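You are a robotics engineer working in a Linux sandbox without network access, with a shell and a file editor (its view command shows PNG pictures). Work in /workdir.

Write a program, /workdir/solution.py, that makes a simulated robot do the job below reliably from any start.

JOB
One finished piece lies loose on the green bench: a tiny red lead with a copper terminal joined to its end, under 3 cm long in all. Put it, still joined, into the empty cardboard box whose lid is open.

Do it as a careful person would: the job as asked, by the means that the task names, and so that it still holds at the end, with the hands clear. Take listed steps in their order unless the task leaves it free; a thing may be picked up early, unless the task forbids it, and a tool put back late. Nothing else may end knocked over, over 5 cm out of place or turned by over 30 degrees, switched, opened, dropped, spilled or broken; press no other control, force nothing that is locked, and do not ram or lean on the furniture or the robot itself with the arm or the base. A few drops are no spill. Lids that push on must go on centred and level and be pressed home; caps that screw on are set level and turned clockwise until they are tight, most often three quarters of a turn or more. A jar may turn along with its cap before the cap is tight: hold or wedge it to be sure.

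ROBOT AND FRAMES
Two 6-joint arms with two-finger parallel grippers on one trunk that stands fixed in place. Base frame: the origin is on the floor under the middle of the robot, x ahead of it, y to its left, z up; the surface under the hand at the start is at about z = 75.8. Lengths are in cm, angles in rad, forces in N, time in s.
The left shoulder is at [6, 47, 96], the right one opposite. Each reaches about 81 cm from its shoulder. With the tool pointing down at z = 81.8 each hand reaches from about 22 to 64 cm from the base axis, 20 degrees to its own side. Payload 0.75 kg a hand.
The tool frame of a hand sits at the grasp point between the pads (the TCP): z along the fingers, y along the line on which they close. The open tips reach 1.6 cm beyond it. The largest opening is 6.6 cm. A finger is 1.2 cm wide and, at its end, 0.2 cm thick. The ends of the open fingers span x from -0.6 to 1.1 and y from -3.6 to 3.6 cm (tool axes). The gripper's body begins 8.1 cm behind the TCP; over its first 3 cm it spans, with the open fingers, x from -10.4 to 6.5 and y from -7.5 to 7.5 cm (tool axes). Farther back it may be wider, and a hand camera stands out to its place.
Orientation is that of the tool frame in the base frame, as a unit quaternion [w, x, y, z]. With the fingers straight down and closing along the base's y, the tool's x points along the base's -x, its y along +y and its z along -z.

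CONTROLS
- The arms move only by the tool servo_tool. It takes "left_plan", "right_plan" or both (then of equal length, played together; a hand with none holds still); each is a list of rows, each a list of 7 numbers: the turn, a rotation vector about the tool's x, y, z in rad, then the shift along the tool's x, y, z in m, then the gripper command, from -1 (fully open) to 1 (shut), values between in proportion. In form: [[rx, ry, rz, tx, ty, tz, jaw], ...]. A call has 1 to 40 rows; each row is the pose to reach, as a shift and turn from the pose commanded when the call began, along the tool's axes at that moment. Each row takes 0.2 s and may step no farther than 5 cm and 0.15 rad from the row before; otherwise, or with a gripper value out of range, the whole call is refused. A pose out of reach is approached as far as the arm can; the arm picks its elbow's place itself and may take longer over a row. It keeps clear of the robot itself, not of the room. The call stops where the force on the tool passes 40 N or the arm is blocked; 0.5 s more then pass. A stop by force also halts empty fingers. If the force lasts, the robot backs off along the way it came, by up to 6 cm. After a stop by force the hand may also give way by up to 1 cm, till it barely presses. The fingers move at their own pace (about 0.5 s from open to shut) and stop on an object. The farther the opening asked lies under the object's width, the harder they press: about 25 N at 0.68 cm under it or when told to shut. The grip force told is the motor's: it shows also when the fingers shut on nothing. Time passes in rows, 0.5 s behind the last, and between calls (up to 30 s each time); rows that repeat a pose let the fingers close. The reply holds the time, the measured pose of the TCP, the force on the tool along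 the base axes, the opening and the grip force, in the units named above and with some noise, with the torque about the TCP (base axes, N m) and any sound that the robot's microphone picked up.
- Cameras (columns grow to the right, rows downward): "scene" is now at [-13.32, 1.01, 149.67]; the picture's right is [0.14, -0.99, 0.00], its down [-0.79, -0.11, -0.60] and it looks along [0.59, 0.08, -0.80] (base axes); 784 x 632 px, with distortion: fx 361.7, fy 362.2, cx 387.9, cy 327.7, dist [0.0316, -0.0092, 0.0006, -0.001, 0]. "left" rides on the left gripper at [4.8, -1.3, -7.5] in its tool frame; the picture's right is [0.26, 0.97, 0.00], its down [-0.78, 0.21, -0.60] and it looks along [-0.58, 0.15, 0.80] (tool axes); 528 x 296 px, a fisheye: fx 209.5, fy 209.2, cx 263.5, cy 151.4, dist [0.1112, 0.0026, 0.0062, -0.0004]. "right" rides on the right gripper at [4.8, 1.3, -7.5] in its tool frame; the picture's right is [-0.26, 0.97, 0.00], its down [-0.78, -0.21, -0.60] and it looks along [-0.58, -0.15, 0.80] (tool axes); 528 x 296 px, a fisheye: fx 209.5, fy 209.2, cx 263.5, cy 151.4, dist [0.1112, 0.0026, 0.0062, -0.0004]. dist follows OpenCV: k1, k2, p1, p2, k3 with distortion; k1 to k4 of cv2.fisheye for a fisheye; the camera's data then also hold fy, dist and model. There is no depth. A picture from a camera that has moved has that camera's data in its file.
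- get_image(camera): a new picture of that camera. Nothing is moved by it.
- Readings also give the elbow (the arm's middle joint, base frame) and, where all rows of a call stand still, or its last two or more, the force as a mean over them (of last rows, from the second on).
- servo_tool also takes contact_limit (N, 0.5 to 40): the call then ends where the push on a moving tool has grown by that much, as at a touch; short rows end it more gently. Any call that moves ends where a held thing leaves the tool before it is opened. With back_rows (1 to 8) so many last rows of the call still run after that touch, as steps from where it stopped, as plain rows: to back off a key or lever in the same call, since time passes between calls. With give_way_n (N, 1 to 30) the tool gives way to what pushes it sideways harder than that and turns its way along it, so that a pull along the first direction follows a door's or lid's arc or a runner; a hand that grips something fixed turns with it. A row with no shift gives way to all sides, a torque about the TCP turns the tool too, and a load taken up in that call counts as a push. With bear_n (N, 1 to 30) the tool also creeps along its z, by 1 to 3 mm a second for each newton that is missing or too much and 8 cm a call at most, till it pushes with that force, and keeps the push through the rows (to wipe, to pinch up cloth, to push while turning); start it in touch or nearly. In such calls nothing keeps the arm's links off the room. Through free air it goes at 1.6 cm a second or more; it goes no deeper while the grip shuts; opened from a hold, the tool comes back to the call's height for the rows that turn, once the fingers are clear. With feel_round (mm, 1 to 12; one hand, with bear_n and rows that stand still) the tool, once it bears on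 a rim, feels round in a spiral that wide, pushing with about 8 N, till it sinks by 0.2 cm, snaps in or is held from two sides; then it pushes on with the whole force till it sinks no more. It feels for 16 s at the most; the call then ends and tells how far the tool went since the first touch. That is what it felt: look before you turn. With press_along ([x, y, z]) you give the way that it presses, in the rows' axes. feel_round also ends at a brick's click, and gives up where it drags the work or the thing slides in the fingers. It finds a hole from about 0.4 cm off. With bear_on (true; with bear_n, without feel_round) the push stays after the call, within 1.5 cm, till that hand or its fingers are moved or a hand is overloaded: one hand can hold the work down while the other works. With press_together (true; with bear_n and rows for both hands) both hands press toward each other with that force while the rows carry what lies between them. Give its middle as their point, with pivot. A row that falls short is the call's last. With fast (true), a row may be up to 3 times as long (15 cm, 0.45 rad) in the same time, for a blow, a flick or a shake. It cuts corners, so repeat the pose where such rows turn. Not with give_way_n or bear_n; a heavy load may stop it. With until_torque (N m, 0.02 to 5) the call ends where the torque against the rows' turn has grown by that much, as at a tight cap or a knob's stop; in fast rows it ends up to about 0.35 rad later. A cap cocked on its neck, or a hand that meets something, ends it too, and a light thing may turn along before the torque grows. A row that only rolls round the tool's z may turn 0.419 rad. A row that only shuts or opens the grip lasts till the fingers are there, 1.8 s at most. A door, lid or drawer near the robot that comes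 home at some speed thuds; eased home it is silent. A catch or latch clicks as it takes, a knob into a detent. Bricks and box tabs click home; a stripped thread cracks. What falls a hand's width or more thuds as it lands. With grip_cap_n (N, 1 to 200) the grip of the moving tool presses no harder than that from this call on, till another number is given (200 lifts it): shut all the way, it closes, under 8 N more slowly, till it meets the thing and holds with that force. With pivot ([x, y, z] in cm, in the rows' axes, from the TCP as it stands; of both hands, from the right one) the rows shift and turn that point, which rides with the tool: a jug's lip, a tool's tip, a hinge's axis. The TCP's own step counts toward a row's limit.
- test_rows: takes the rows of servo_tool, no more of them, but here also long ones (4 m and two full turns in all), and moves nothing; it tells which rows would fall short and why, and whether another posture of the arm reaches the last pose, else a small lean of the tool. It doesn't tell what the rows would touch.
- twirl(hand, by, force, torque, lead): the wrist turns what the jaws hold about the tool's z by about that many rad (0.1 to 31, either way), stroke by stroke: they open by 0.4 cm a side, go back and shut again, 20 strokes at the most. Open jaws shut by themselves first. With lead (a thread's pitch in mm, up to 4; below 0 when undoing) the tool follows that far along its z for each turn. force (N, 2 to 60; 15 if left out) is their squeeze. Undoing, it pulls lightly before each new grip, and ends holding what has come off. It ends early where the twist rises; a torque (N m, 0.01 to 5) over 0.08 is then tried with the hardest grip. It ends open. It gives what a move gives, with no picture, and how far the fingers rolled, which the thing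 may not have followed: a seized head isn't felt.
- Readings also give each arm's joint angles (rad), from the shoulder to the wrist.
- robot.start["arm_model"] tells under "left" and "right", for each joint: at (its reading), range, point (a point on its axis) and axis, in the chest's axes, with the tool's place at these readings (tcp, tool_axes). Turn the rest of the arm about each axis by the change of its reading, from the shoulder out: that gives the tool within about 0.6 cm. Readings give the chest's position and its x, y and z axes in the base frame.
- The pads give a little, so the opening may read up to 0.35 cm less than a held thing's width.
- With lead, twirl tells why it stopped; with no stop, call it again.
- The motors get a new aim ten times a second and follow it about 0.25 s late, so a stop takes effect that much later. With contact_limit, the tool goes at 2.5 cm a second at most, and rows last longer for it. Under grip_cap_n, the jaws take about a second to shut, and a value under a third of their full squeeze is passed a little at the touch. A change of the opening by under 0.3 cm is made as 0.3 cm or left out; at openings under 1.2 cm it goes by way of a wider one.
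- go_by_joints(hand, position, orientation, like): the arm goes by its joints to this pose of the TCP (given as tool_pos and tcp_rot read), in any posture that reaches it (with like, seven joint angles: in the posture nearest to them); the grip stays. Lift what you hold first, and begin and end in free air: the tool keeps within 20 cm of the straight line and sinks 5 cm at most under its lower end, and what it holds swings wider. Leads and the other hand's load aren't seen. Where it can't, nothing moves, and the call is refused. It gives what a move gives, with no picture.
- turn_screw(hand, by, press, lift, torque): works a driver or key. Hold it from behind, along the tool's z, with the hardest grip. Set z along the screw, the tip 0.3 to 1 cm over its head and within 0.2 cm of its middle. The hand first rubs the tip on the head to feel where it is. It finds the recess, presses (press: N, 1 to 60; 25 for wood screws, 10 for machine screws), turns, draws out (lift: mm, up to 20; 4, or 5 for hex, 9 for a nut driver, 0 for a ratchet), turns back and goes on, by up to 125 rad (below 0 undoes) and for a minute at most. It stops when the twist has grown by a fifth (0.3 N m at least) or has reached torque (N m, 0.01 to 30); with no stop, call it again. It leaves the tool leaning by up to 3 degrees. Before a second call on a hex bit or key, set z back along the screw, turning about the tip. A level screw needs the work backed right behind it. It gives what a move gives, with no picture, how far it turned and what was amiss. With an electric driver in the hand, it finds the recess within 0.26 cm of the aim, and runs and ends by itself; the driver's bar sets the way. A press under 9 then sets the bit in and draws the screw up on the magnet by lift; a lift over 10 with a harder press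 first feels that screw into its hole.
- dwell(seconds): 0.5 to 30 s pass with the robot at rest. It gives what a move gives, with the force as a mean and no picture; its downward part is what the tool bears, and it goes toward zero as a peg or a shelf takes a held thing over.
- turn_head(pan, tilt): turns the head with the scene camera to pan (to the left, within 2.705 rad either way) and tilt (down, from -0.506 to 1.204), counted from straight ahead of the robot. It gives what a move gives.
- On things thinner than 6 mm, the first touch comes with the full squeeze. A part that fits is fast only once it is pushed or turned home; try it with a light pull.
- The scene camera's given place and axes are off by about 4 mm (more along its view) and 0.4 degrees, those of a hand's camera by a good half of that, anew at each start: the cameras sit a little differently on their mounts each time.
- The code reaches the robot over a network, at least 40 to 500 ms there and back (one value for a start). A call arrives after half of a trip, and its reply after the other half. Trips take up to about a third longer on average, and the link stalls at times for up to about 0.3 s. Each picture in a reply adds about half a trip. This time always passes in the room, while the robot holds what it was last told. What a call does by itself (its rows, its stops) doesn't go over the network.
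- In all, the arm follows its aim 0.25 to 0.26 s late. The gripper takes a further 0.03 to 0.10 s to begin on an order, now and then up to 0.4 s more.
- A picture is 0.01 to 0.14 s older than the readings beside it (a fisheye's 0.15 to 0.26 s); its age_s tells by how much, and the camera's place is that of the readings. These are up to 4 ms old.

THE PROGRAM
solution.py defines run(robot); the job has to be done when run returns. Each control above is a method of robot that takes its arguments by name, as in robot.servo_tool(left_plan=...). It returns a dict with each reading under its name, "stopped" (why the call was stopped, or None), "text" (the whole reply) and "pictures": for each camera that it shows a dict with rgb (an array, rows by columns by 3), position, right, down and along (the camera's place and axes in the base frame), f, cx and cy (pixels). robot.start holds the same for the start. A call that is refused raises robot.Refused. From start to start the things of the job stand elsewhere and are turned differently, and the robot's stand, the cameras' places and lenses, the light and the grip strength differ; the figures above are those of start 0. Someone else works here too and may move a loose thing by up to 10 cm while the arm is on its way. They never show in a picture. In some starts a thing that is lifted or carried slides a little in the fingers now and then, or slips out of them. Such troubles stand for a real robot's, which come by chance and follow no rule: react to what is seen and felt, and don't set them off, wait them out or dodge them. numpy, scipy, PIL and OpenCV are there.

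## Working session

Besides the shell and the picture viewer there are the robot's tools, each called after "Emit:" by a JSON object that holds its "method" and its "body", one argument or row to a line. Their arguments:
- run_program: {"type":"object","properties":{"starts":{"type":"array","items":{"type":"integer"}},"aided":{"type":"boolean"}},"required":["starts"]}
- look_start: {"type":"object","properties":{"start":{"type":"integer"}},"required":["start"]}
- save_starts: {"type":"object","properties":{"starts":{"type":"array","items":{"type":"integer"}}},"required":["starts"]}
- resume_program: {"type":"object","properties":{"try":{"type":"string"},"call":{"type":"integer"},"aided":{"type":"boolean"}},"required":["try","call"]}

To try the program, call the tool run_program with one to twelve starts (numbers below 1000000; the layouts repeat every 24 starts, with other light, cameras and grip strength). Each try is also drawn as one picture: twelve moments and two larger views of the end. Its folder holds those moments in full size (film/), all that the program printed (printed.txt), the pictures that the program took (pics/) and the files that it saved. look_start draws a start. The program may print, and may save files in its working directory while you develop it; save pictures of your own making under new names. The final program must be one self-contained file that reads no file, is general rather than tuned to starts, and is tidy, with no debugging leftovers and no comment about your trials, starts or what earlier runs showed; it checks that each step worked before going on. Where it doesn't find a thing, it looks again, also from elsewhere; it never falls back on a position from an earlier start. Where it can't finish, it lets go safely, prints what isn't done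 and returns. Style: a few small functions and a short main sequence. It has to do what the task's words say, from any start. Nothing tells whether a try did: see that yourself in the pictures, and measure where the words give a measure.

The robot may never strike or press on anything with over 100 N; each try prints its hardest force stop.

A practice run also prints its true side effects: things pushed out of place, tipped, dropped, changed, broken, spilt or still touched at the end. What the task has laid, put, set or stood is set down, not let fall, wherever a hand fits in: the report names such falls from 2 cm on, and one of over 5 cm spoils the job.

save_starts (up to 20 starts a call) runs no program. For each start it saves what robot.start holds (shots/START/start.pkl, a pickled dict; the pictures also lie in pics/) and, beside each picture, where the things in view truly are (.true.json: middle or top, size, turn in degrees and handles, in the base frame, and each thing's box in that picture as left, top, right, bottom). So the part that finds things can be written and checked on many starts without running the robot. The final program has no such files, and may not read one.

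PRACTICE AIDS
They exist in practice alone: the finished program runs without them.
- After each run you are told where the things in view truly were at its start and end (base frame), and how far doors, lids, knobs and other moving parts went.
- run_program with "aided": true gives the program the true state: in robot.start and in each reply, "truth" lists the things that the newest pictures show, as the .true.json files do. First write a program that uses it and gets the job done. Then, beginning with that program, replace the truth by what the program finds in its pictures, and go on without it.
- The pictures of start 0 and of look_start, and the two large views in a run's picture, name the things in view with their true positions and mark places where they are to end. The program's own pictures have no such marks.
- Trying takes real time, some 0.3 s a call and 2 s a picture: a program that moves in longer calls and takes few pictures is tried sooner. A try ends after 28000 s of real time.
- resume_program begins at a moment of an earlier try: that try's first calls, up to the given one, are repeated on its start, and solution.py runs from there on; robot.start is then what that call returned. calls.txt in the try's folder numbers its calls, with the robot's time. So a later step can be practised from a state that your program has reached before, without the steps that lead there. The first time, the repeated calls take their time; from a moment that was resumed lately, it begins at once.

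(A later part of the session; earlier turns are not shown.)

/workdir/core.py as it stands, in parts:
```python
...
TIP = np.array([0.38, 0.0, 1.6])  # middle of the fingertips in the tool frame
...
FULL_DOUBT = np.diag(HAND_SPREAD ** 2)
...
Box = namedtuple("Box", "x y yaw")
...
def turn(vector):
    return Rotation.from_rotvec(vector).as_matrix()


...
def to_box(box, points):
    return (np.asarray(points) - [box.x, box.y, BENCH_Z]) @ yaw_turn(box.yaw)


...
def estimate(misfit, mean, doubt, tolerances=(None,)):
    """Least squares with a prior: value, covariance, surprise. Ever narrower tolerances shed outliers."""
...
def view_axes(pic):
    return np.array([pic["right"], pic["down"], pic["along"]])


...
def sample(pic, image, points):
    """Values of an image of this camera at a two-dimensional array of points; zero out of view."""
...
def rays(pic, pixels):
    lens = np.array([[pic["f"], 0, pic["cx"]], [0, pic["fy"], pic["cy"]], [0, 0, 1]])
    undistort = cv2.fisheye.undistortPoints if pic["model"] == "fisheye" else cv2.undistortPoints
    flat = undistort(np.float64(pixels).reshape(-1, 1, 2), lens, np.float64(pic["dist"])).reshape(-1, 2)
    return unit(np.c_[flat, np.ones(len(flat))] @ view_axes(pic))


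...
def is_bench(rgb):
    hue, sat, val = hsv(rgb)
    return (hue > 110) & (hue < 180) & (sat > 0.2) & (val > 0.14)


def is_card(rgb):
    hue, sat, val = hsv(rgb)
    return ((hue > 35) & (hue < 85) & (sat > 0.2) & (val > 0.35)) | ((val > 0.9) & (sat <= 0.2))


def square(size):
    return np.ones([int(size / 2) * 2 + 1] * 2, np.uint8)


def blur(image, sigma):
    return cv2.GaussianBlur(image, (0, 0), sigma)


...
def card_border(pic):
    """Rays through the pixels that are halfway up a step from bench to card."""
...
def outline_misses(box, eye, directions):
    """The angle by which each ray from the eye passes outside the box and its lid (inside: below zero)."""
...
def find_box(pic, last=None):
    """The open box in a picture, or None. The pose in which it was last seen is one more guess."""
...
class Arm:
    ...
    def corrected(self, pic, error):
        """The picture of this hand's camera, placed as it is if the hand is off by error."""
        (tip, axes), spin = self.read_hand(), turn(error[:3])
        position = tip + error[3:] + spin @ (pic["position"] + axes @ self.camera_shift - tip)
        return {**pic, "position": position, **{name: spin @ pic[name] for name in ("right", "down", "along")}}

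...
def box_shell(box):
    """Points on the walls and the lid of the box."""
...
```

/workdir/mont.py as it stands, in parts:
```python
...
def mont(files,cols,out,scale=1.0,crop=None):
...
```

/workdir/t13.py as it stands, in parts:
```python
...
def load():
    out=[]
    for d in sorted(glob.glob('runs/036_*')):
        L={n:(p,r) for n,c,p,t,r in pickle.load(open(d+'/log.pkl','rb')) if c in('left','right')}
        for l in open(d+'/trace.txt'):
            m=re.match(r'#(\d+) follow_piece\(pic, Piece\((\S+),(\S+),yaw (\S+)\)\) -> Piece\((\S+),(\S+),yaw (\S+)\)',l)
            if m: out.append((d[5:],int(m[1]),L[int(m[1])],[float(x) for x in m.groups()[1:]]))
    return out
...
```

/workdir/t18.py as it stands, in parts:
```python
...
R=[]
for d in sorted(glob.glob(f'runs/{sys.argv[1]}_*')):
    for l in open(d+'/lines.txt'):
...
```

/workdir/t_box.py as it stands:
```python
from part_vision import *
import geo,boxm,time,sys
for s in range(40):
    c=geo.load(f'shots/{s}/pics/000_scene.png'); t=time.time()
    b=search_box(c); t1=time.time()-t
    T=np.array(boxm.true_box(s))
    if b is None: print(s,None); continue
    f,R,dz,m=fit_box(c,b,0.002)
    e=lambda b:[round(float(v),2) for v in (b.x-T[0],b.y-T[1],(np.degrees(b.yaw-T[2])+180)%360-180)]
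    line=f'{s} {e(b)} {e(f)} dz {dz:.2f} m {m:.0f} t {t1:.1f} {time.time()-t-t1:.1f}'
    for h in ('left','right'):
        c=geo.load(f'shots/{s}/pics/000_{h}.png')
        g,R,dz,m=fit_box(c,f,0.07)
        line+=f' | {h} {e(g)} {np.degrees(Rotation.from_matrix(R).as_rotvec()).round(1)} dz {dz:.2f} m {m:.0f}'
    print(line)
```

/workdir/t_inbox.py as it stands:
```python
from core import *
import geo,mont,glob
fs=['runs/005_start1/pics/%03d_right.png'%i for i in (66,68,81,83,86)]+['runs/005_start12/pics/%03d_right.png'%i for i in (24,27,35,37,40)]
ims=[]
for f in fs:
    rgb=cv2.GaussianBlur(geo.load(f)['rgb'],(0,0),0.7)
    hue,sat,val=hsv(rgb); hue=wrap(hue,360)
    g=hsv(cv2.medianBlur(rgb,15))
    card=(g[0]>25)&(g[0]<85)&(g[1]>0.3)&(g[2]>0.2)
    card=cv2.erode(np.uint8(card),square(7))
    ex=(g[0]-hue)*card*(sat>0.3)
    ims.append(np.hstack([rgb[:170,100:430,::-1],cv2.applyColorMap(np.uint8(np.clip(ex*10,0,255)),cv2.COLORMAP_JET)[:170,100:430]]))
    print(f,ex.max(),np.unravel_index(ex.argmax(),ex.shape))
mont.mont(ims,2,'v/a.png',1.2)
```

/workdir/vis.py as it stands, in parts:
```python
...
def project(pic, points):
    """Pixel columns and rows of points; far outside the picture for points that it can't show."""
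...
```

```bash
cd /workdir && ls runs/044_start1008 runs/044_start1009 runs/044_start1009/film; ls runs/044_start1009/pics | tail -8; cat mont.py; cut -c1-150 runs/044_start1008/calls.txt | head -30; for s in 1008 1009 1010 1011 1012 1013 1014 1015 1016 1017 1018 1019; do echo $s $(grep -ci "pop\|thud\|snap" runs/044_start$s/calls.txt); done
```

```text
runs/044_start1008:
calls.txt
film
film.png
pics
printed.txt
solution.py

runs/044_start1009:
calls.txt
film
film.png
pics
printed.txt
solution.py

runs/044_start1009/film:
00_0s.png
01_5s.png
02_10s.png
03_13s.png
04_21s.png
05_32s.png
06_44s.png
07_55s.png
08_67s.png
09_67s.png
10_79s.png
11_87s.png
074_right.json
074_right.png
076_right.json
076_right.png
079_right.json
079_right.png
087_right.json
087_right.png
import cv2,numpy as np,sys
def mont(files,cols,out,scale=1.0,crop=None):
    ims=[]
    for f in files:
        im=cv2.imread(f) if isinstance(f,str) else f
        if crop: im=im[crop[1]:crop[3],crop[0]:crop[2]]
        im=cv2.resize(im,None,fx=scale,fy=scale,interpolation=cv2.INTER_CUBIC)
        if isinstance(f,str): cv2.putText(im,f[-32:],(3,14),0,0.45,(0,255,255),1)
        ims.append(im)
    h=max(i.shape[0] for i in ims); w=max(i.shape[1] for i in ims)
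    rows=(len(ims)+cols-1)//cols
    M=np.zeros((rows*h,cols*w,3),np.uint8)
    for k,i in enumerate(ims): M[k//cols*h:k//cols*h+i.shape[0],k%cols*w:k%cols*w+i.shape[1]]=i
    cv2.imwrite(out,M)
1 1.9 s servo_tool
2 4.5 s servo_tool
3 5.9 s turn_head
4 6.0 s get_image
5 12.1 s servo_tool
6 12.3 s get_image
7 13.1 s get_image
8 14.8 s servo_tool
9 15.0 s get_image
10 15.4 s get_image
11 17.1 s servo_tool
12 17.3 s get_image
13 17.7 s get_image
14 19.4 s servo_tool
15 19.6 s get_image
16 19.9 s get_image
17 21.1 s servo_tool
18 22.2 s servo_tool
19 22.4 s get_image
20 25.4 s servo_tool
21 25.6 s get_image
22 27.0 s servo_tool
23 28.3 s servo_tool
24 31.2 s servo_tool
25 31.4 s get_image
26 32.8 s servo_tool
27 34.5 s servo_tool
28 35.6 s servo_tool
29 36.5 s servo_tool
30 40.2 s servo_tool
1008 0
1009 0
1010 0
1011 0
1012 0
1013 0
1014 0
1015 0
1016 0
1017 0
1018 0
1019 0
```

View /workdir/runs/044_start1008/film.png

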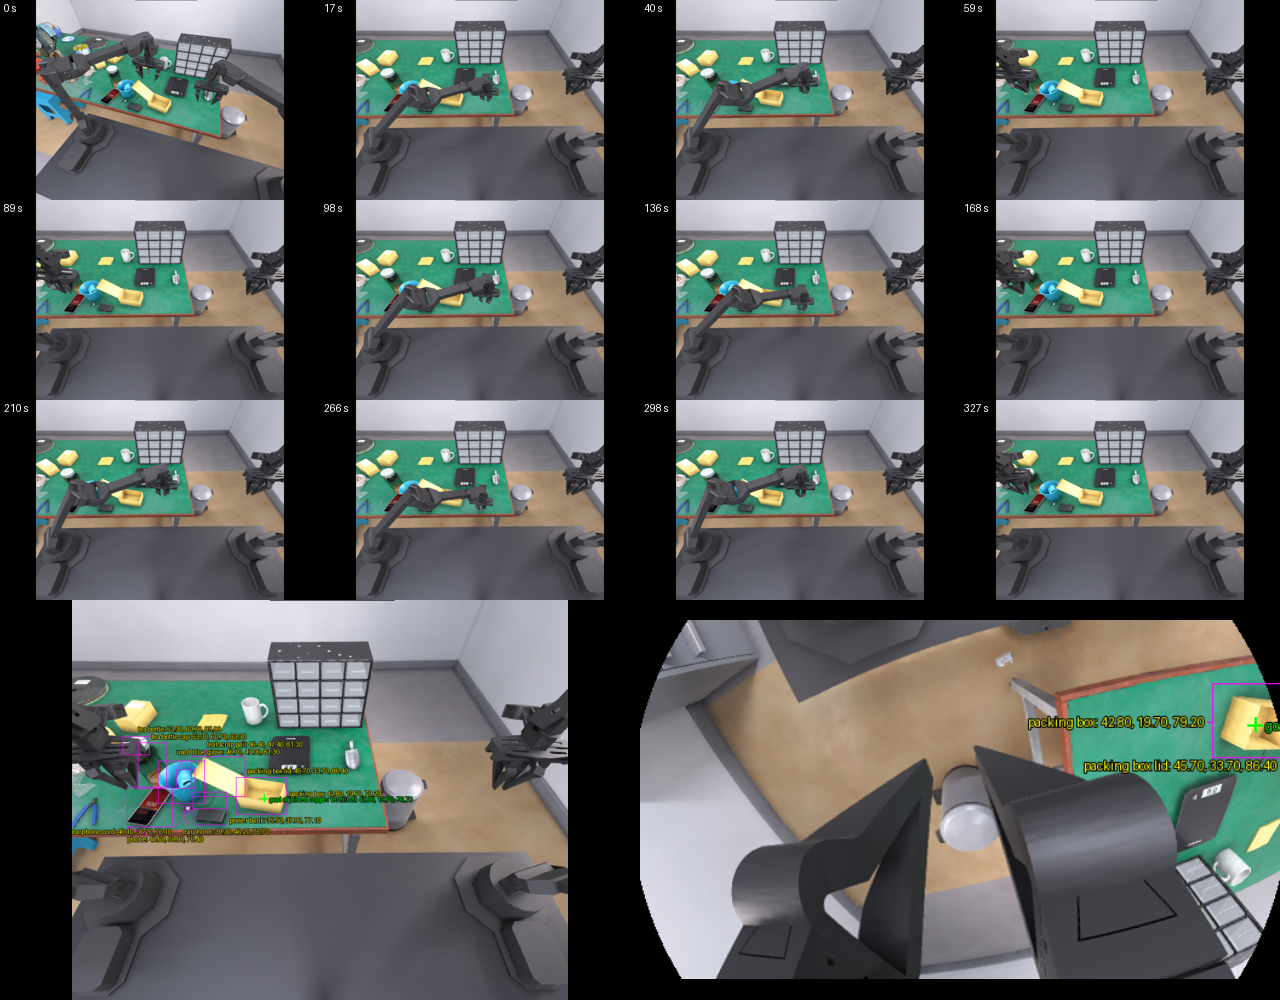

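```bash
cd /workdir && awk '{printf "%s:%s:%s ", $1,$2,substr($4,1,1)}' runs/044_start1008/calls.txt | fold -w 220; echo; ls runs/044_start1008/pics/*.png | xargs -n1 basename | tr '\n' ' ' | fold -w 220; python - <<'E'
import glob,cv2
from mont import mont
fs=[]
for s in range(1008,1020):
    p=sorted(f for f in glob.glob(f'runs/044_start{s}/pics/*.png') if 'scene' not in f)
    fs.append(p[-1])
mont(fs,3,'v/last.png')
E
```

```text
1:1.9:s 2:4.5:s 3:5.9:t 4:6.0:g 5:12.1:s 6:12.3:g 7:13.1:g 8:14.8:s 9:15.0:g 10:15.4:g 11:17.1:s 12:17.3:g 13:17.7:g 14:19.4:s 15:19.6:g 16:19.9:g 17:21.1:s 18:22.2:s 19:22.4:g 20:25.4:s 21:25.6:g 22:27.0:s 23:28.3:s 24:
31.2:s 25:31.4:g 26:32.8:s 27:34.5:s 28:35.6:s 29:36.5:s 30:40.2:s 31:40.4:g 32:44.2:s 33:44.4:g 34:47.0:s 35:47.2:g 36:51.5:s 37:51.7:g 38:53.4:s 39:53.6:g 40:54.7:s 41:56.4:s 42:58.7:s 43:58.9:g 44:63.2:s 45:63.4:g 46:
65.0:s 47:65.2:g 48:66.3:s 49:68.1:s 50:70.5:s 51:70.8:g 52:75.0:s 53:76.9:s 54:78.4:s 55:79.5:s 56:80.8:s 57:82.2:s 58:85.8:s 59:88.7:s 60:89.8:t 61:90.0:g 62:95.4:s 63:95.6:g 64:96.2:g 65:97.8:s 66:98.0:g 67:98.4:g 68:
99.9:s 69:100.1:g 70:100.5:g 71:102.0:s 72:102.2:g 73:102.5:g 74:103.7:s 75:103.9:g 76:106.9:s 77:107.1:g 78:108.3:s 79:109.8:s 80:110.9:s 81:112.0:s 82:112.2:g 83:112.5:g 84:113.7:s 85:113.9:g 86:116.9:s 87:117.1:g 88:1
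18.5:s 89:120.0:s 90:121.1:s 91:121.3:g 92:121.6:g 93:122.8:s 94:123.9:s 95:125.0:s 96:125.2:g 97:128.2:s 98:128.4:g 99:129.8:s 100:131.6:s 101:134.5:s 102:134.7:g 103:136.1:s 104:137.1:s 105:138.6:s 106:139.9:s 107:140.
1:g 108:140.4:g 109:141.6:s 110:142.7:s 111:142.9:g 112:145.9:s 113:146.1:g 114:147.5:s 115:148.6:s 116:151.5:s 117:151.7:g 118:153.4:s 119:155.2:s 120:156.3:s 121:157.2:s 122:160.9:s 123:161.2:g 124:164.7:s 125:164.9:g 
126:167.4:s 127:167.6:g 128:171.7:s 129:171.9:g 130:173.6:s 131:173.8:g 132:174.9:s 133:176.6:s 134:178.9:s 135:179.1:g 136:183.2:s 137:183.5:g 138:186.0:s 139:186.2:g 140:190.4:s 141:192.4:s 142:193.9:s 143:195.1:s 144:
196.5:s 145:200.0:s 146:203.1:s 147:204.3:t 148:204.5:g 149:210.1:s 150:210.3:g 151:211.2:g 152:212.8:s 153:212.9:g 154:213.3:g 155:214.9:s 156:215.2:g 157:215.6:g 158:217.1:s 159:217.3:g 160:217.7:g 161:218.9:s 162:219.
9:s 163:221.1:s 164:222.2:s 165:222.4:g 166:225.4:s 167:225.6:g 168:226.7:s 169:228.2:s 170:229.3:s 171:229.5:g 172:229.9:g 173:231.1:s 174:232.2:s 175:232.4:g 176:235.4:s 177:235.7:g 178:236.8:s 179:238.3:s 180:239.5:s 
181:239.7:g 182:240.0:g 183:241.2:s 184:242.3:s 185:243.4:s 186:243.6:g 187:246.6:s 188:246.8:g 189:248.2:s 190:249.5:s 191:252.4:s 192:252.6:g 193:254.0:s 194:255.0:s 195:256.5:s 196:257.6:s 197:257.9:g 198:258.1:g 199:
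259.4:s 200:260.5:s 201:261.6:s 202:261.8:g 203:264.8:s 204:265.0:g 205:266.4:s 206:267.8:s 207:270.7:s 208:270.9:g 209:272.1:s 210:273.1:s 211:274.6:s 212:275.7:s 213:275.9:g 214:276.2:g 215:277.4:s 216:278.5:s 217:279.
6:s 218:279.8:g 219:282.8:s 220:283.0:g 221:284.9:s 222:286.0:s 223:288.9:s 224:289.1:g 225:290.3:s 226:291.9:s 227:293.0:s 228:293.9:s 229:297.6:s 230:297.8:g 231:301.4:s 232:301.6:g 233:304.5:s 234:304.7:g 235:308.9:s 
236:309.1:g 237:310.8:s 238:310.9:g 239:312.5:s 240:312.7:g 241:313.9:s 242:315.0:s 243:316.5:s 244:317.6:s 245:318.5:s 246:320.8:s 247:321.0:g 248:322.5:s 249:324.6:s 250:326.9:s 
000_left.png 000_right.png 000_scene.png 005_scene.png 008_scene.png 009_left.png 011_scene.png 012_left.png 014_scene.png 015_left.png 017_left.png 018_left.png 021_left.png 024_left.png 029_left.png 037_scene.png 039_l
eft.png 042_scene.png 044_left.png 047_left.png 052_scene.png 054_left.png 057_left.png 062_scene.png 075_scene.png 078_scene.png 079_left.png 081_scene.png 082_left.png 084_scene.png 085_left.png 087_left.png 088_left.p
ng 090_left.png 093_left.png 098_left.png 099_left.png 102_left.png 104_left.png 109_left.png 110_left.png 114_left.png 117_left.png 121_left.png 127_left.png 128_left.png 131_left.png 134_left.png 138_left.png 145_scene
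.png 147_left.png 149_scene.png 151_left.png 153_left.png 158_scene.png 160_left.png 162_scene.png 172_scene.png 174_scene.png 175_left.png 177_scene.png 178_left.png 180_scene.png 181_left.png 183_left.png 184_left.png 
189_left.png 191_left.png 196_left.png 197_left.png 200_left.png 202_left.png 207_left.png 208_left.png 212_left.png 214_left.png 219_left.png 224_left.png 225_left.png 229_left.png 231_left.png 236_left.png 241_left.png
 242_left.png 246_left.png 249_left.png 253_left.png 259_scene.png 261_left.png 263_scene.png 265_left.png 267_left.png 269_left.png 277_left.png 
```

View /workdir/v/last.png

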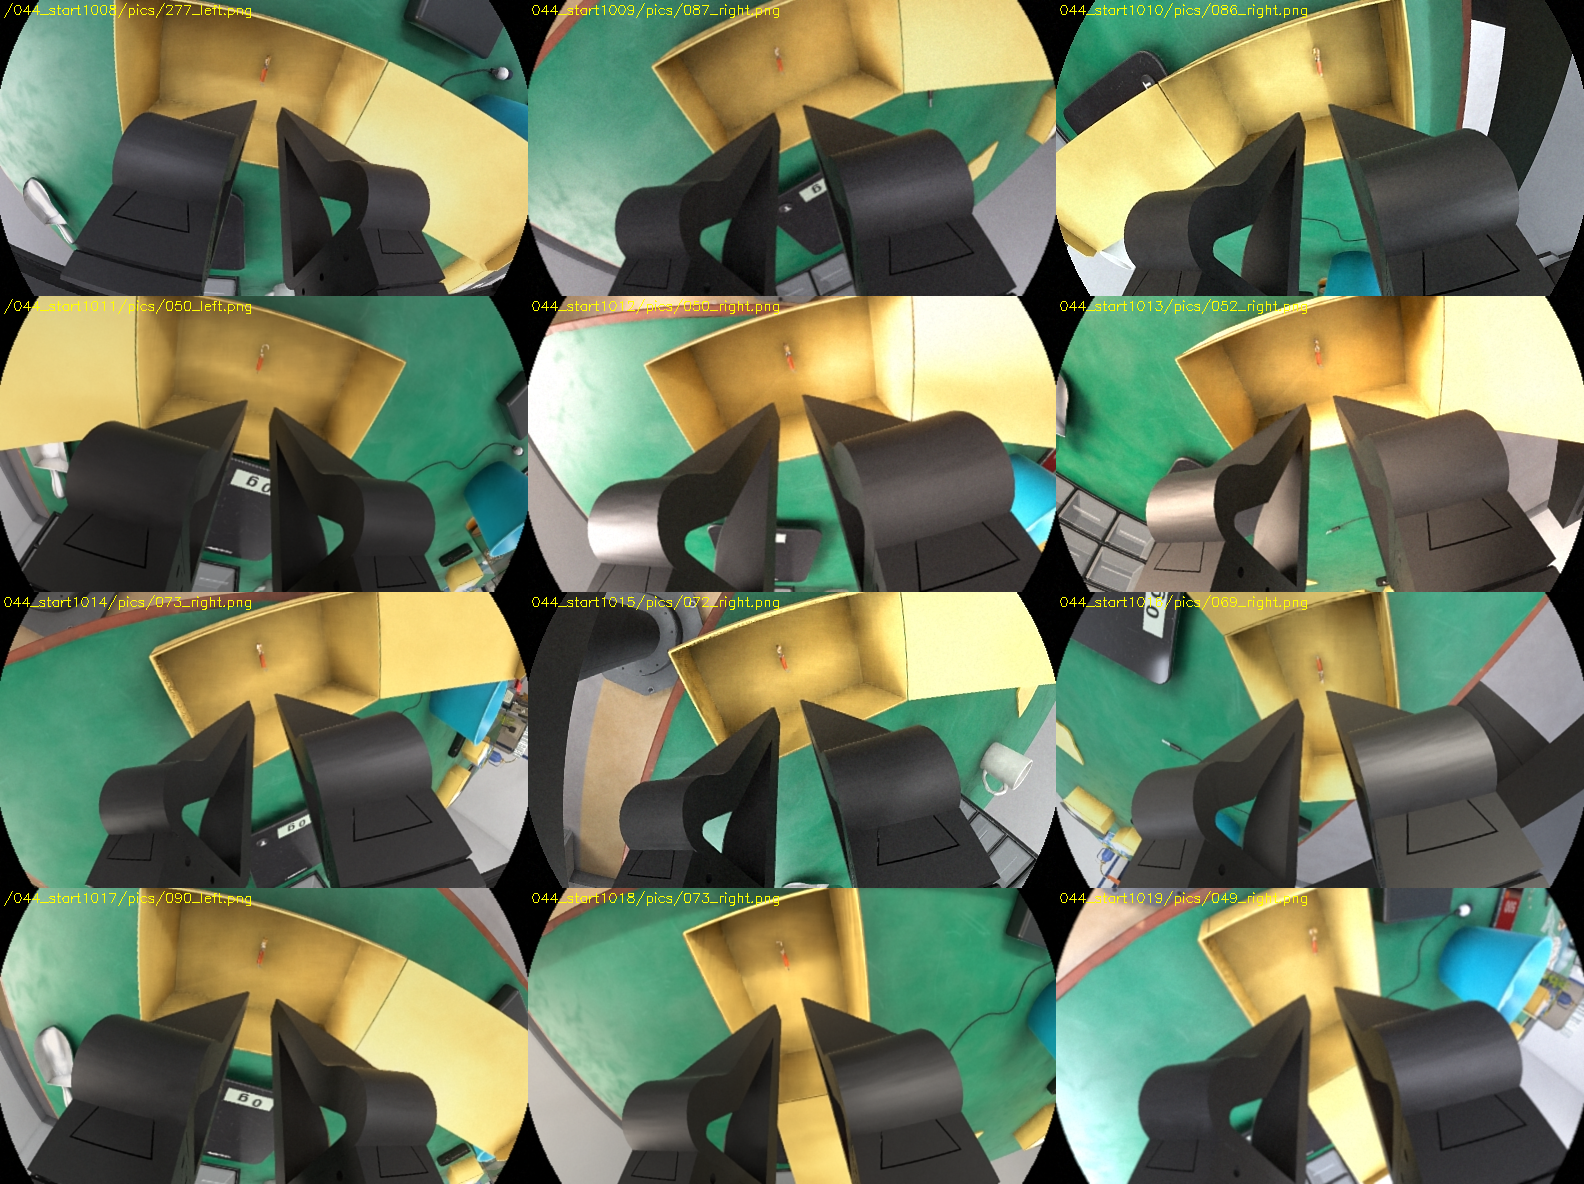

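```bash
cd /workdir && cat > zoomlast.py <<'E'
import glob,cv2,sys,numpy as np
from mont import mont
ims=[]
for d in sorted(glob.glob(f'runs/{sys.argv[1]}_*')):
    f=sorted(f for f in glob.glob(d+'/pics/*.png') if 'scene' not in f)[-1]
    im=cv2.imread(f); b=cv2.GaussianBlur(np.float32(im),(0,0),1.2); bg=np.float32(cv2.medianBlur(im,21))
    sc=(b[...,2]/(b[...,1]+10)-bg[...,2]/(bg[...,1]+10))*(bg[...,1]>80)*(bg[...,2]>bg[...,1]); sc[150:]=0; sc[:,:180]=0; sc[:,350:]=0
    y,x=np.unravel_index(sc.argmax(),sc.shape); y=max(y,34)
    c=cv2.resize(im[y-34:y+26,x-25:x+25],None,fx=4,fy=4,interpolation=cv2.INTER_CUBIC); cv2.putText(c,d[-4:],(3,14),0,0.5,(0,0,0),1); ims.append(c)
mont(ims,6,'v/zoom.png')
E
python zoomlast.py 044; python - <<'E'
from mont import mont
d='runs/044_start1008/pics/'
mont([d+x+'.png' for x in '024_left 029_left 039_left 044_left 047_left 054_left 057_left 079_left 138_left 147_left 151_left 153_left'.split()],3,'v/a.png')
E
```

```text
(no output)
```

View /workdir/v/zoom.png

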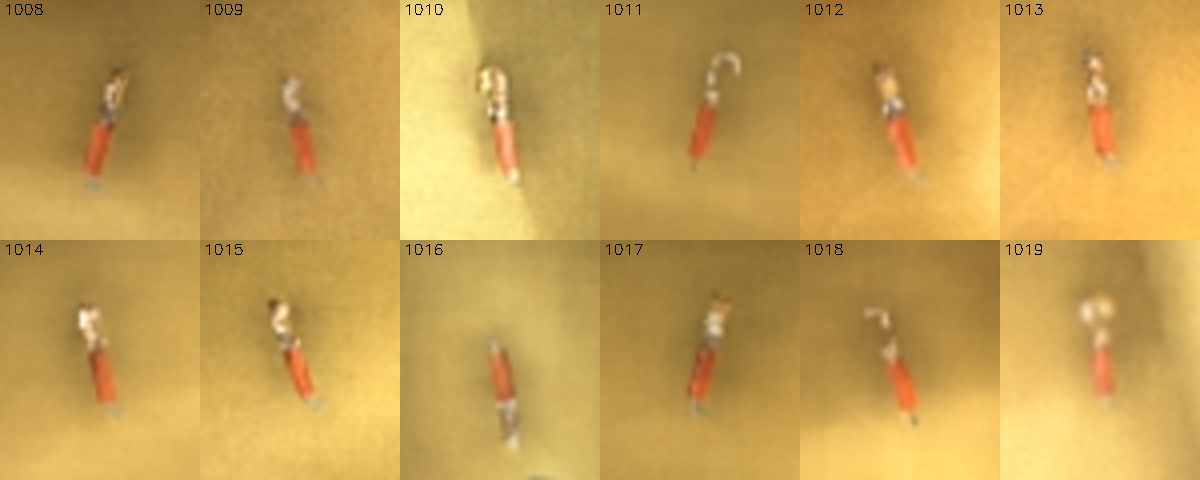

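View /workdir/v/a.png

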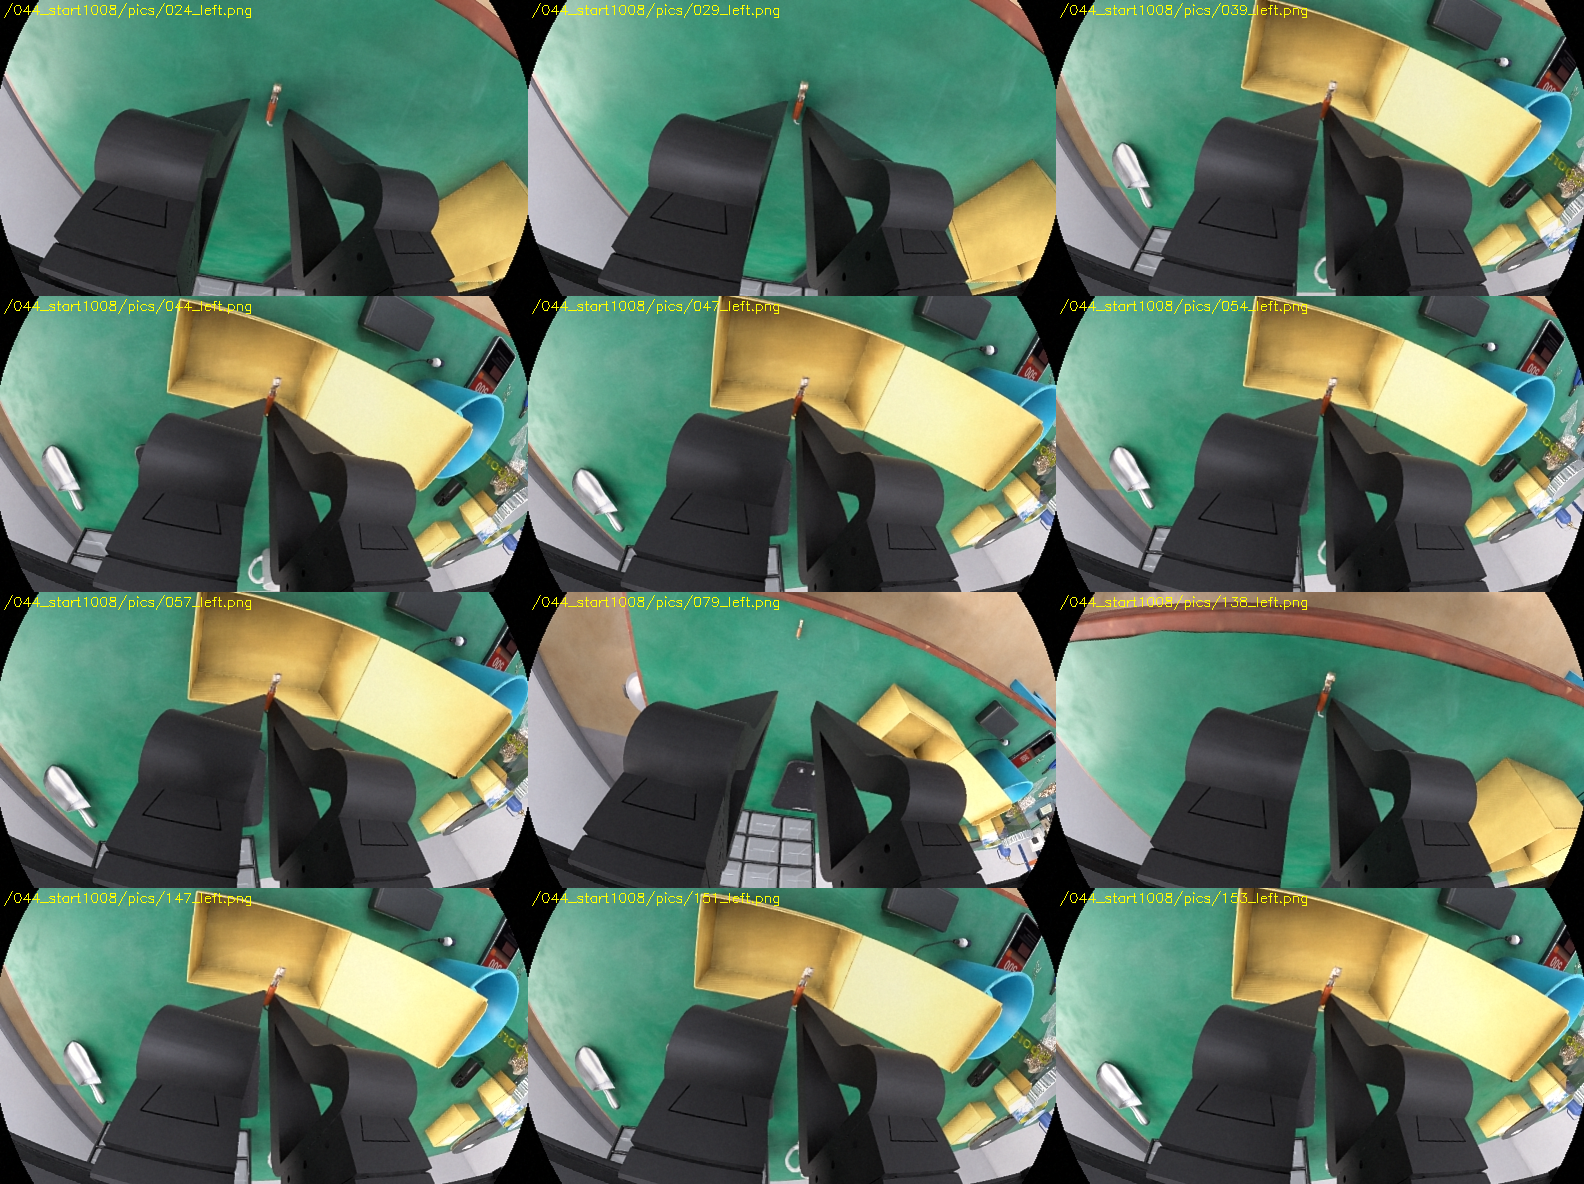

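```bash
cd /workdir && cat geo.py | head -30; cat runs/044_start1008/pics/039_left.json | head -c 900; echo; cat t21.py | head -40; ls t_inbox.py t_box.py; cat boxm.py | head -30
```

```text
import numpy as np, cv2, json, glob
from scipy.spatial.transform import Rotation as Rot
def load(png):
    c=json.load(open(png[:-4]+'.json'))
    c={k:(np.array(v) if isinstance(v,list) else v) for k,v in c.items()}
    c['rgb']=cv2.imread(png)[...,::-1].copy(); return c
def axes(c): return np.array([c['right'],c['down'],c['along']])
def K(c): return np.array([[c['f'],0,c['cx']],[0,c['fy'],c['cy']],[0,0,1]])
def project(c,P):
    q=(np.asarray(P,float).reshape(-1,3)-c['position'])@axes(c).T
    if c['model']=='fisheye':
        return cv2.fisheye.projectPoints(q[None],np.zeros(3),np.zeros(3),K(c),c['dist'])[0].reshape(-1,2)
    return cv2.projectPoints(q,np.zeros(3),np.zeros(3),K(c),c['dist'])[0].reshape(-1,2)
def rays(c,uv):
    uv=np.asarray(uv,float).reshape(-1,1,2)
    f=cv2.fisheye.undistortPoints if c['model']=='fisheye' else cv2.undistortPoints
    n=f(uv,K(c),c['dist']).reshape(-1,2)
    d=np.c_[n,np.ones(len(n))]@axes(c); return d/np.linalg.norm(d,axis=1)[:,None]
def onplane(c,uv,z):
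    d=rays(c,uv); return c['position']+d*((z-c['position'][2])/d[:,2:])
{"position": [38.33, 19.2, 103.01], "right": [-0.0561, 0.9979, -0.0314], "down": [0.838, 0.0641, 0.5419], "along": [0.5428, 0.0041, -0.8399], "f": 209.5, "cx": 263.5, "cy": 151.4, "fy": 209.2, "dist": [0.1112, 0.0026, 0.0062, -0.0004], "model": "fisheye", "age_s": 0.185}
import numpy as np
from core import *
np.set_printoptions(suppress=True, precision=1, linewidth=200)
for name,box,piece in (('20',Box(54.2,3.3,np.radians(-36)),Piece(np.array([44.7,-2.1,76.2]),np.radians(139))),('9',Box(38.1,6.7,np.radians(7)),Piece(np.array([33.1,-4.9,76.2]),np.radians(180)))):
    shell=box_shell(box)
    for skew in (0,7,14):
        print(name,'skew',skew,'rows side 0,5,10,15,20; cols dip 5..30')
        for side in (0,5,10,15,20):
            yaw=piece.yaw+np.radians(skew); A=yaw_turn(yaw); P=[]
            for d in range(5,31,5):
                ax=A[:,1]*np.radians(d)-A[:,0]*np.radians(side)
                P.append(np.r_[grip_spot(piece,np.radians(d)),yaw+np.pi,ax[:2]])
            print('  ',side,clearance(np.array(P),2.0,shell))
t_box.py
t_inbox.py
import numpy as np
def box_edges(x,y,yaw,z0=76.0):
    c,s=np.cos(yaw),np.sin(yaw)
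    R=np.array([[c,-s,0],[s,c,0],[0,0,1]])
    w,l,h=4.5,7.5,6.5
    top=np.array([[-w,-l,h],[w,-l,h],[w,l,h],[-w,l,h]]); bot=top*[1,1,0]
    d=np.array([0,np.cos(np.radians(30)),np.sin(np.radians(30))])*15
    E=[(top[i],top[(i+1)%4]) for i in range(4)]+[(bot[i],bot[(i+1)%4]) for i in range(4)]+[(top[i],bot[i]) for i in range(4)]
    E+=[(top[2],top[2]+d),(top[3],top[3]+d),(top[2]+d,top[3]+d)]
    return [(R@a+[x,y,z0],R@b+[x,y,z0]) for a,b in E]
def true_box(s):
    import json
    for c in ('scene','left','right'):
        T={t['name']:t for t in json.load(open(f'shots/{s%24}/pics/000_{c}.true.json'))['things']}
        if 'packing box' in T:
            b=T['packing box']; return b['centre'][0],b['centre'][1],np.radians(b['yaw'])
```

```bash
cd /workdir && cat > t23.py <<'E'
import sys,glob,numpy as np,cv2,geo,core
from core import *
from mont import mont
np.set_printoptions(suppress=True,precision=2,linewidth=200)
def hand(pic,side):
    s=1 if side=='left' else -1
    C=np.array([[0.26*s,0.97,0],[-0.78,0.21*s,-0.6],[-0.58,0.15*s,0.8]]); U,_,V=np.linalg.svd(C); C=U@V
    axes=view_axes(pic).T@C
    tcp=pic['position']-axes@np.array([4.8,-1.3*s,-7.5])
    return tcp+axes@TIP,axes
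class A(Arm):
    def __init__(s,pic,side): s.pic=pic; s.side=side; s.error=np.zeros(6); s.doubt=FULL_DOUBT; s.camera_shift=np.zeros(3)
    def read_hand(s): return hand(s.pic,s.side)
def test(f,box,draw=None,err=None):
    raw=geo.load(f); side='left' if 'left' in f else 'right'; a=A(raw,side)
    border,pixel=card_border(raw),1/raw['f']; allb=border
    def misses(error): return outline_misses(box,a.corrected(raw,error)['position'],border@turn(error[:3]).T)
    border=border[np.abs(misses(a.error))<0.2]
    error,doubt,_=estimate(misses,a.error,a.doubt,np.array([16,8,4,2])*pixel)
    m=np.abs(misses(error))<2.5*pixel
    if draw is not None:
        im=raw['rgb'][...,::-1].copy()
        for p,ok in zip(geo.project(raw,raw['position']+border),m): cv2.circle(im,tuple(np.int32(p)),1,(255,0,0) if ok else (0,0,255),-1)
        draw.append(im)
    return m.sum(),len(border),error,misses(error)/pixel
if __name__=='__main__':
    d='runs/044_start1008/pics/'; ims=[]
    for sc,hs in (('037',['039']),('042',['044','047']),('052',['054','057']),('145',['147']),('149',['151','153']),('259',['261']),('263',['265','267','269'])):
        box=find_box(geo.load(d+sc+'_scene.png')); print(sc,np.array(box) if box else None)
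        box=box or find_box(geo.load(d+'005_scene.png'))
        for h in hs: print('   ',h,test(d+h+'_left.png',box,ims)[:3])
    mont(ims,3,'v/a.png')
E
python t23.py
```

```text
037 [42.44 19.94  6.09]
    039 (np.int64(288), 556, array([-0.04,  0.01,  0.05,  0.15, -1.57,  0.22]))
042 [42.39 19.92  6.09]
    044 (np.int64(299), 451, array([-0.09, -0.02,  0.05,  0.34,  1.69, -0.88]))
    047 (np.int64(444), 541, array([ 0.03, -0.05,  0.03,  0.08,  0.06,  0.42]))
052 [42.39 19.9   6.09]
    054 (np.int64(345), 520, array([ 0.05, -0.07,  0.05, -0.03,  0.03,  0.52]))
    057 (np.int64(424), 520, array([ 0.03, -0.06,  0.03,  0.01,  0.03,  0.59]))
145 [42.44 19.92  6.09]
    147 (np.int64(301), 603, array([-0.04,  0.01,  0.05,  0.18, -1.74,  0.25]))
149 [42.36 19.9   6.09]
    151 (np.int64(271), 478, array([-0.07, -0.03,  0.05,  0.27,  1.53, -0.67]))
    153 (np.int64(427), 527, array([ 0.03, -0.06,  0.03, -0.04,  0.12,  0.5 ]))
259 [42.48 19.91  6.09]
    261 (np.int64(286), 561, array([-0.04,  0.  ,  0.05,  0.09, -1.77,  0.32]))
263 [42.39 19.9   6.09]
    265 (np.int64(341), 541, array([ 0.06, -0.05,  0.05,  0.07,  0.12,  0.35]))
    267 (np.int64(309), 492, array([ 0.03, -0.04,  0.04, -0.13,  0.34,  0.11]))
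    269 (np.int64(308), 376, array([ 0.07, -0.05,  0.03, -0.27, -0.02,  0.42]))
```

View /workdir/v/a.png

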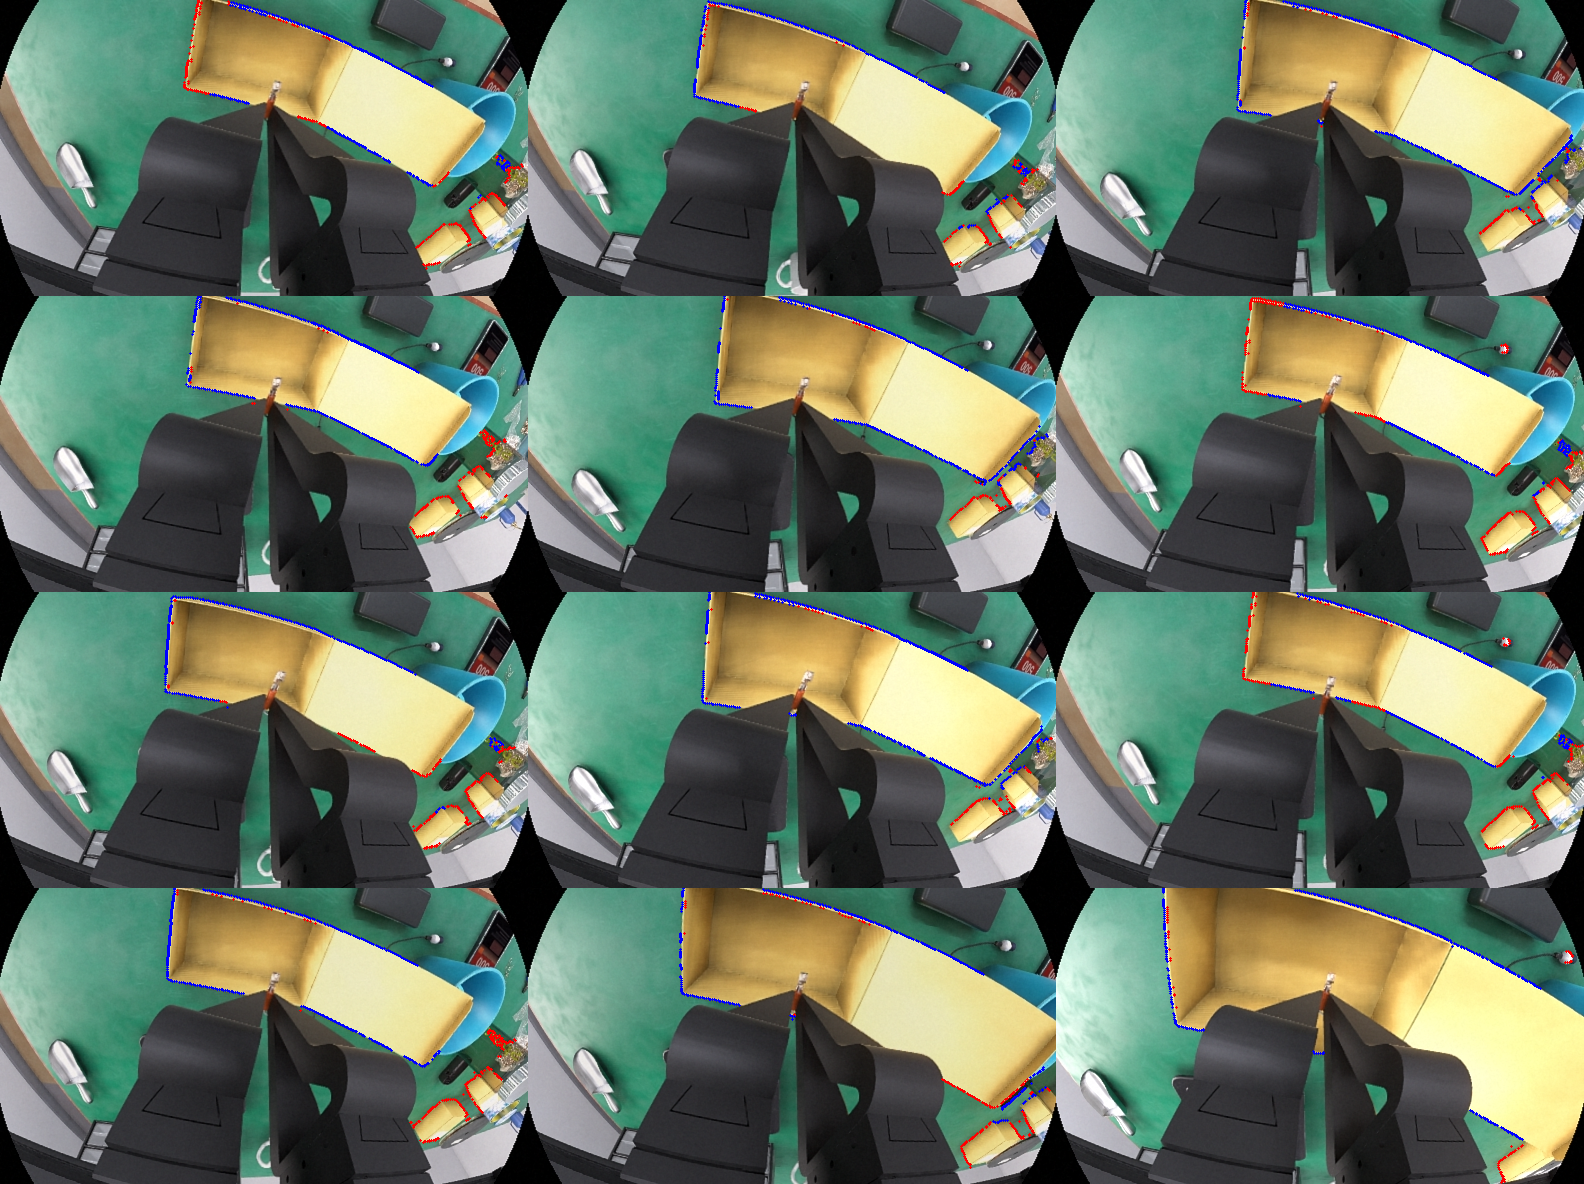

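```bash
cd /workdir && nproc && cat > t24.py <<'E'
import sys,glob,pickle,numpy as np,cv2,geo,core
from core import *
from multiprocessing import Pool
def one(d):
    fs=sorted(glob.glob(d+'/pics/*.png')); out=[]; box=None; scene=None; done=None
    for f in fs:
        if f.endswith('scene.png'): scene=f; continue
        if '/000_' in f: continue
        p=geo.load(f)
        if is_card(p['rgb']).mean()<0.07: continue
        if done!=scene:
            if box is None: box=find_box(geo.load([x for x in fs if x.endswith('scene.png')][1]))
            box=find_box(geo.load(scene),box) or box; done=scene
        if box is None: continue
        # fingers shut over the box?
        import t23
        tip,ax=t23.hand(p,'left' if 'left' in f else 'right'); t=to_box(box,tip+ax[:,2]*(76-tip[2])/ax[2,2])
        if abs(t[0])<4 and abs(t[1])<6.5: out.append((f,tuple(box),tip[2]-76))
    return out
if __name__=='__main__':
    ds=[d for d in sorted(glob.glob('runs/0[234]*')) if not glob.glob(d+'/lines.txt') and len(glob.glob(d+'/pics/*.png'))>10]
    print(len(ds)); r=sum(Pool(2).map(one,ds),[]); pickle.dump(r,open('boxpics.pkl','wb')); print(len(r))
E
OMP_NUM_THREADS=1 OPENBLAS_NUM_THREADS=1 timeout 570 python t24.py
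```

```text
2
86
331
```

```bash
cd /workdir && cat > t25.py <<'E'
import sys,pickle,numpy as np,cv2,geo,core,t23
from core import *
from multiprocessing import Pool
np.set_printoptions(suppress=True,precision=2,linewidth=200)
def border2(pic,points):
    rgb = blur(pic["rgb"], 0.8)
    card=is_card(rgb)
    count,labels=cv2.connectedComponents(np.uint8(card))
    hits=sample(pic,np.float32(labels),points[None])[0]
    vals,n=np.unique(hits[hits>0],return_counts=True)
    card=np.isin(labels,vals[n>0.05*len(points)])
    red = np.float32(rgb[..., 0])
    level = red - (cv2.dilate(red, square(7)) + cv2.erode(red, square(7))) / 2
    near_both = np.all([cv2.dilate(cv2.erode(np.uint8(mask), square(3)), square(9)) for mask in (card, is_bench(rgb))], 0)
    pixels = []
    for right, down in ((1, 0), (0, 1)):
        beside = np.roll(level, (-down, -right), (0, 1))
        rows, cols = np.nonzero((near_both & (level * beside < 0))[:-1, :-1])
        share = level[rows, cols] / (level - beside)[rows, cols]
        pixels.extend(np.c_[cols + right * share, rows + down * share])
    return rays(pic, pixels[::2]) if pixels else np.zeros((0, 3))
def one(a):
    f,b,h=a; box=Box(*b)
    t23.card_border=core.card_border; r0=t23.test(f,box)[:3]
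    t23.card_border=lambda pic: border2(pic,box_shell(box)); r1=t23.test(f,box)[:3]
    return f,h,r0,r1
if __name__=='__main__':
    R=Pool(2).map(one,pickle.load(open('boxpics.pkl','rb'))); pickle.dump(R,open('t25.pkl','wb'))
    for k in (2,3):
        q=np.array([r[k][0]/max(r[k][1],1) for r in R]); n=np.array([r[k][0] for r in R])
        print('ratio pct',np.percentile(q,[0,1,5,10,25,50]),'n',np.percentile(n,[0,1,5,50]))
    for f,h,a,b in R:
        if np.abs(a[2][3:]-b[2][3:]).max()>0.4 or b[0]<0.7*b[1] or b[0]<100: print(f[5:],'%.0f'%h,a[0],a[1],a[2],'|',b[0],b[1],b[2])
E
OMP_NUM_THREADS=1 OPENBLAS_NUM_THREADS=1 timeout 570 python t25.py
```

```text
ratio pct [0.14 0.52 0.68 0.75 0.83 0.9 ] n [ 53.  142.3 160.  260. ]
ratio pct [0.   0.76 0.8  0.89 0.94 0.97] n [  0.  141.3 154.5 258. ]
020_start0/pics/029_left.png 18 289 525 [-0.06 -0.01  0.04  0.88 -1.31 -0.31] | 353 356 [ 0.08 -0.06  0.04  1.1   1.08 -0.2 ]
020_start16/pics/035_left.png 17 400 503 [ 0.01 -0.02 -0.01  0.9   0.56 -0.65] | 402 403 [ 0.02 -0.03 -0.02  0.7   0.69 -0.18]
026_start12/pics/048_right.png 13 167 169 [-0.04  0.05 -0.03 -0.49 -0.69  0.22] | 158 159 [-0.03  0.04 -0.03  0.23 -0.55  0.24]
026_start12/pics/051_right.png 8 190 194 [-0.03  0.06 -0.04 -0.4  -0.84  0.35] | 175 178 [-0.03  0.06 -0.04  0.15 -0.72  0.36]
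026_start12/pics/059_right.png 8 185 186 [-0.01  0.05 -0.03 -0.48 -0.94  0.31] | 0 0 [0. 0. 0. 0. 0. 0.]
027_start116/pics/047_left.png 18 53 371 [-0.04  0.04 -0.04  0.   -0.84 -0.2 ] | 44 329 [ 0.03 -0.04 -0.05  0.57 -0.38  0.15]
028_start188/pics/113_left.png 13 170 172 [ 0.07 -0.09 -0.06  0.95 -0.19 -0.49] | 150 164 [ 0.05 -0.06 -0.09  0.41 -0.27  0.05]
028_start57/pics/041_right.png 8 184 184 [ 0.01 -0.01  0.01  0.23  0.77  0.32] | 177 177 [ 0.01 -0.01  0.01  0.32  0.04  0.33]
036_start0/pics/040_left.png 18 287 546 [-0.04 -0.01  0.04  0.89 -0.9  -0.25] | 358 360 [ 0.08 -0.07  0.04  1.03  1.04 -0.16]
037_start380/pics/069_left.png 8 284 335 [ 0.05 -0.04 -0.08  1.17  0.29  0.03] | 293 308 [ 0.08 -0.08 -0.07  0.75 -0.03  0.08]
044_start1008/pics/039_left.png 18 287 556 [-0.04  0.01  0.05  0.15 -1.58  0.23] | 350 380 [ 0.06 -0.05  0.04  0.05  0.22  0.3 ]
044_start1008/pics/044_left.png 17 299 451 [-0.09 -0.02  0.05  0.33  1.68 -0.88] | 272 290 [ 0.05 -0.06  0.05 -0.04  0.34  0.31]
044_start1008/pics/147_left.png 18 302 603 [-0.04  0.01  0.05  0.15 -1.75  0.24] | 386 402 [ 0.05 -0.05  0.05  0.11  0.22  0.33]
044_start1008/pics/151_left.png 17 271 478 [-0.07 -0.03  0.05  0.26  1.53 -0.67] | 297 305 [ 0.05 -0.06  0.05 -0.01  0.15  0.31]
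044_start1008/pics/261_left.png 18 286 561 [-0.04  0.    0.05  0.09 -1.77  0.32] | 354 374 [ 0.06 -0.05  0.05  0.09  0.13  0.34]
```

```bash
cd /workdir && python - <<'E'
from mont import mont
import geo,cv2,numpy as np
from core import *
fs=['runs/026_start12/pics/059_right.png','runs/026_start12/pics/051_right.png','runs/027_start116/pics/047_left.png']
ims=[cv2.imread(f) for f in fs]+[np.uint8(is_card(blur(geo.load(f)['rgb'],0.8))[...,None]*[255,255,255]) for f in fs]
mont(ims,3,'v/a.png')
E
```

```text
(no output)
```

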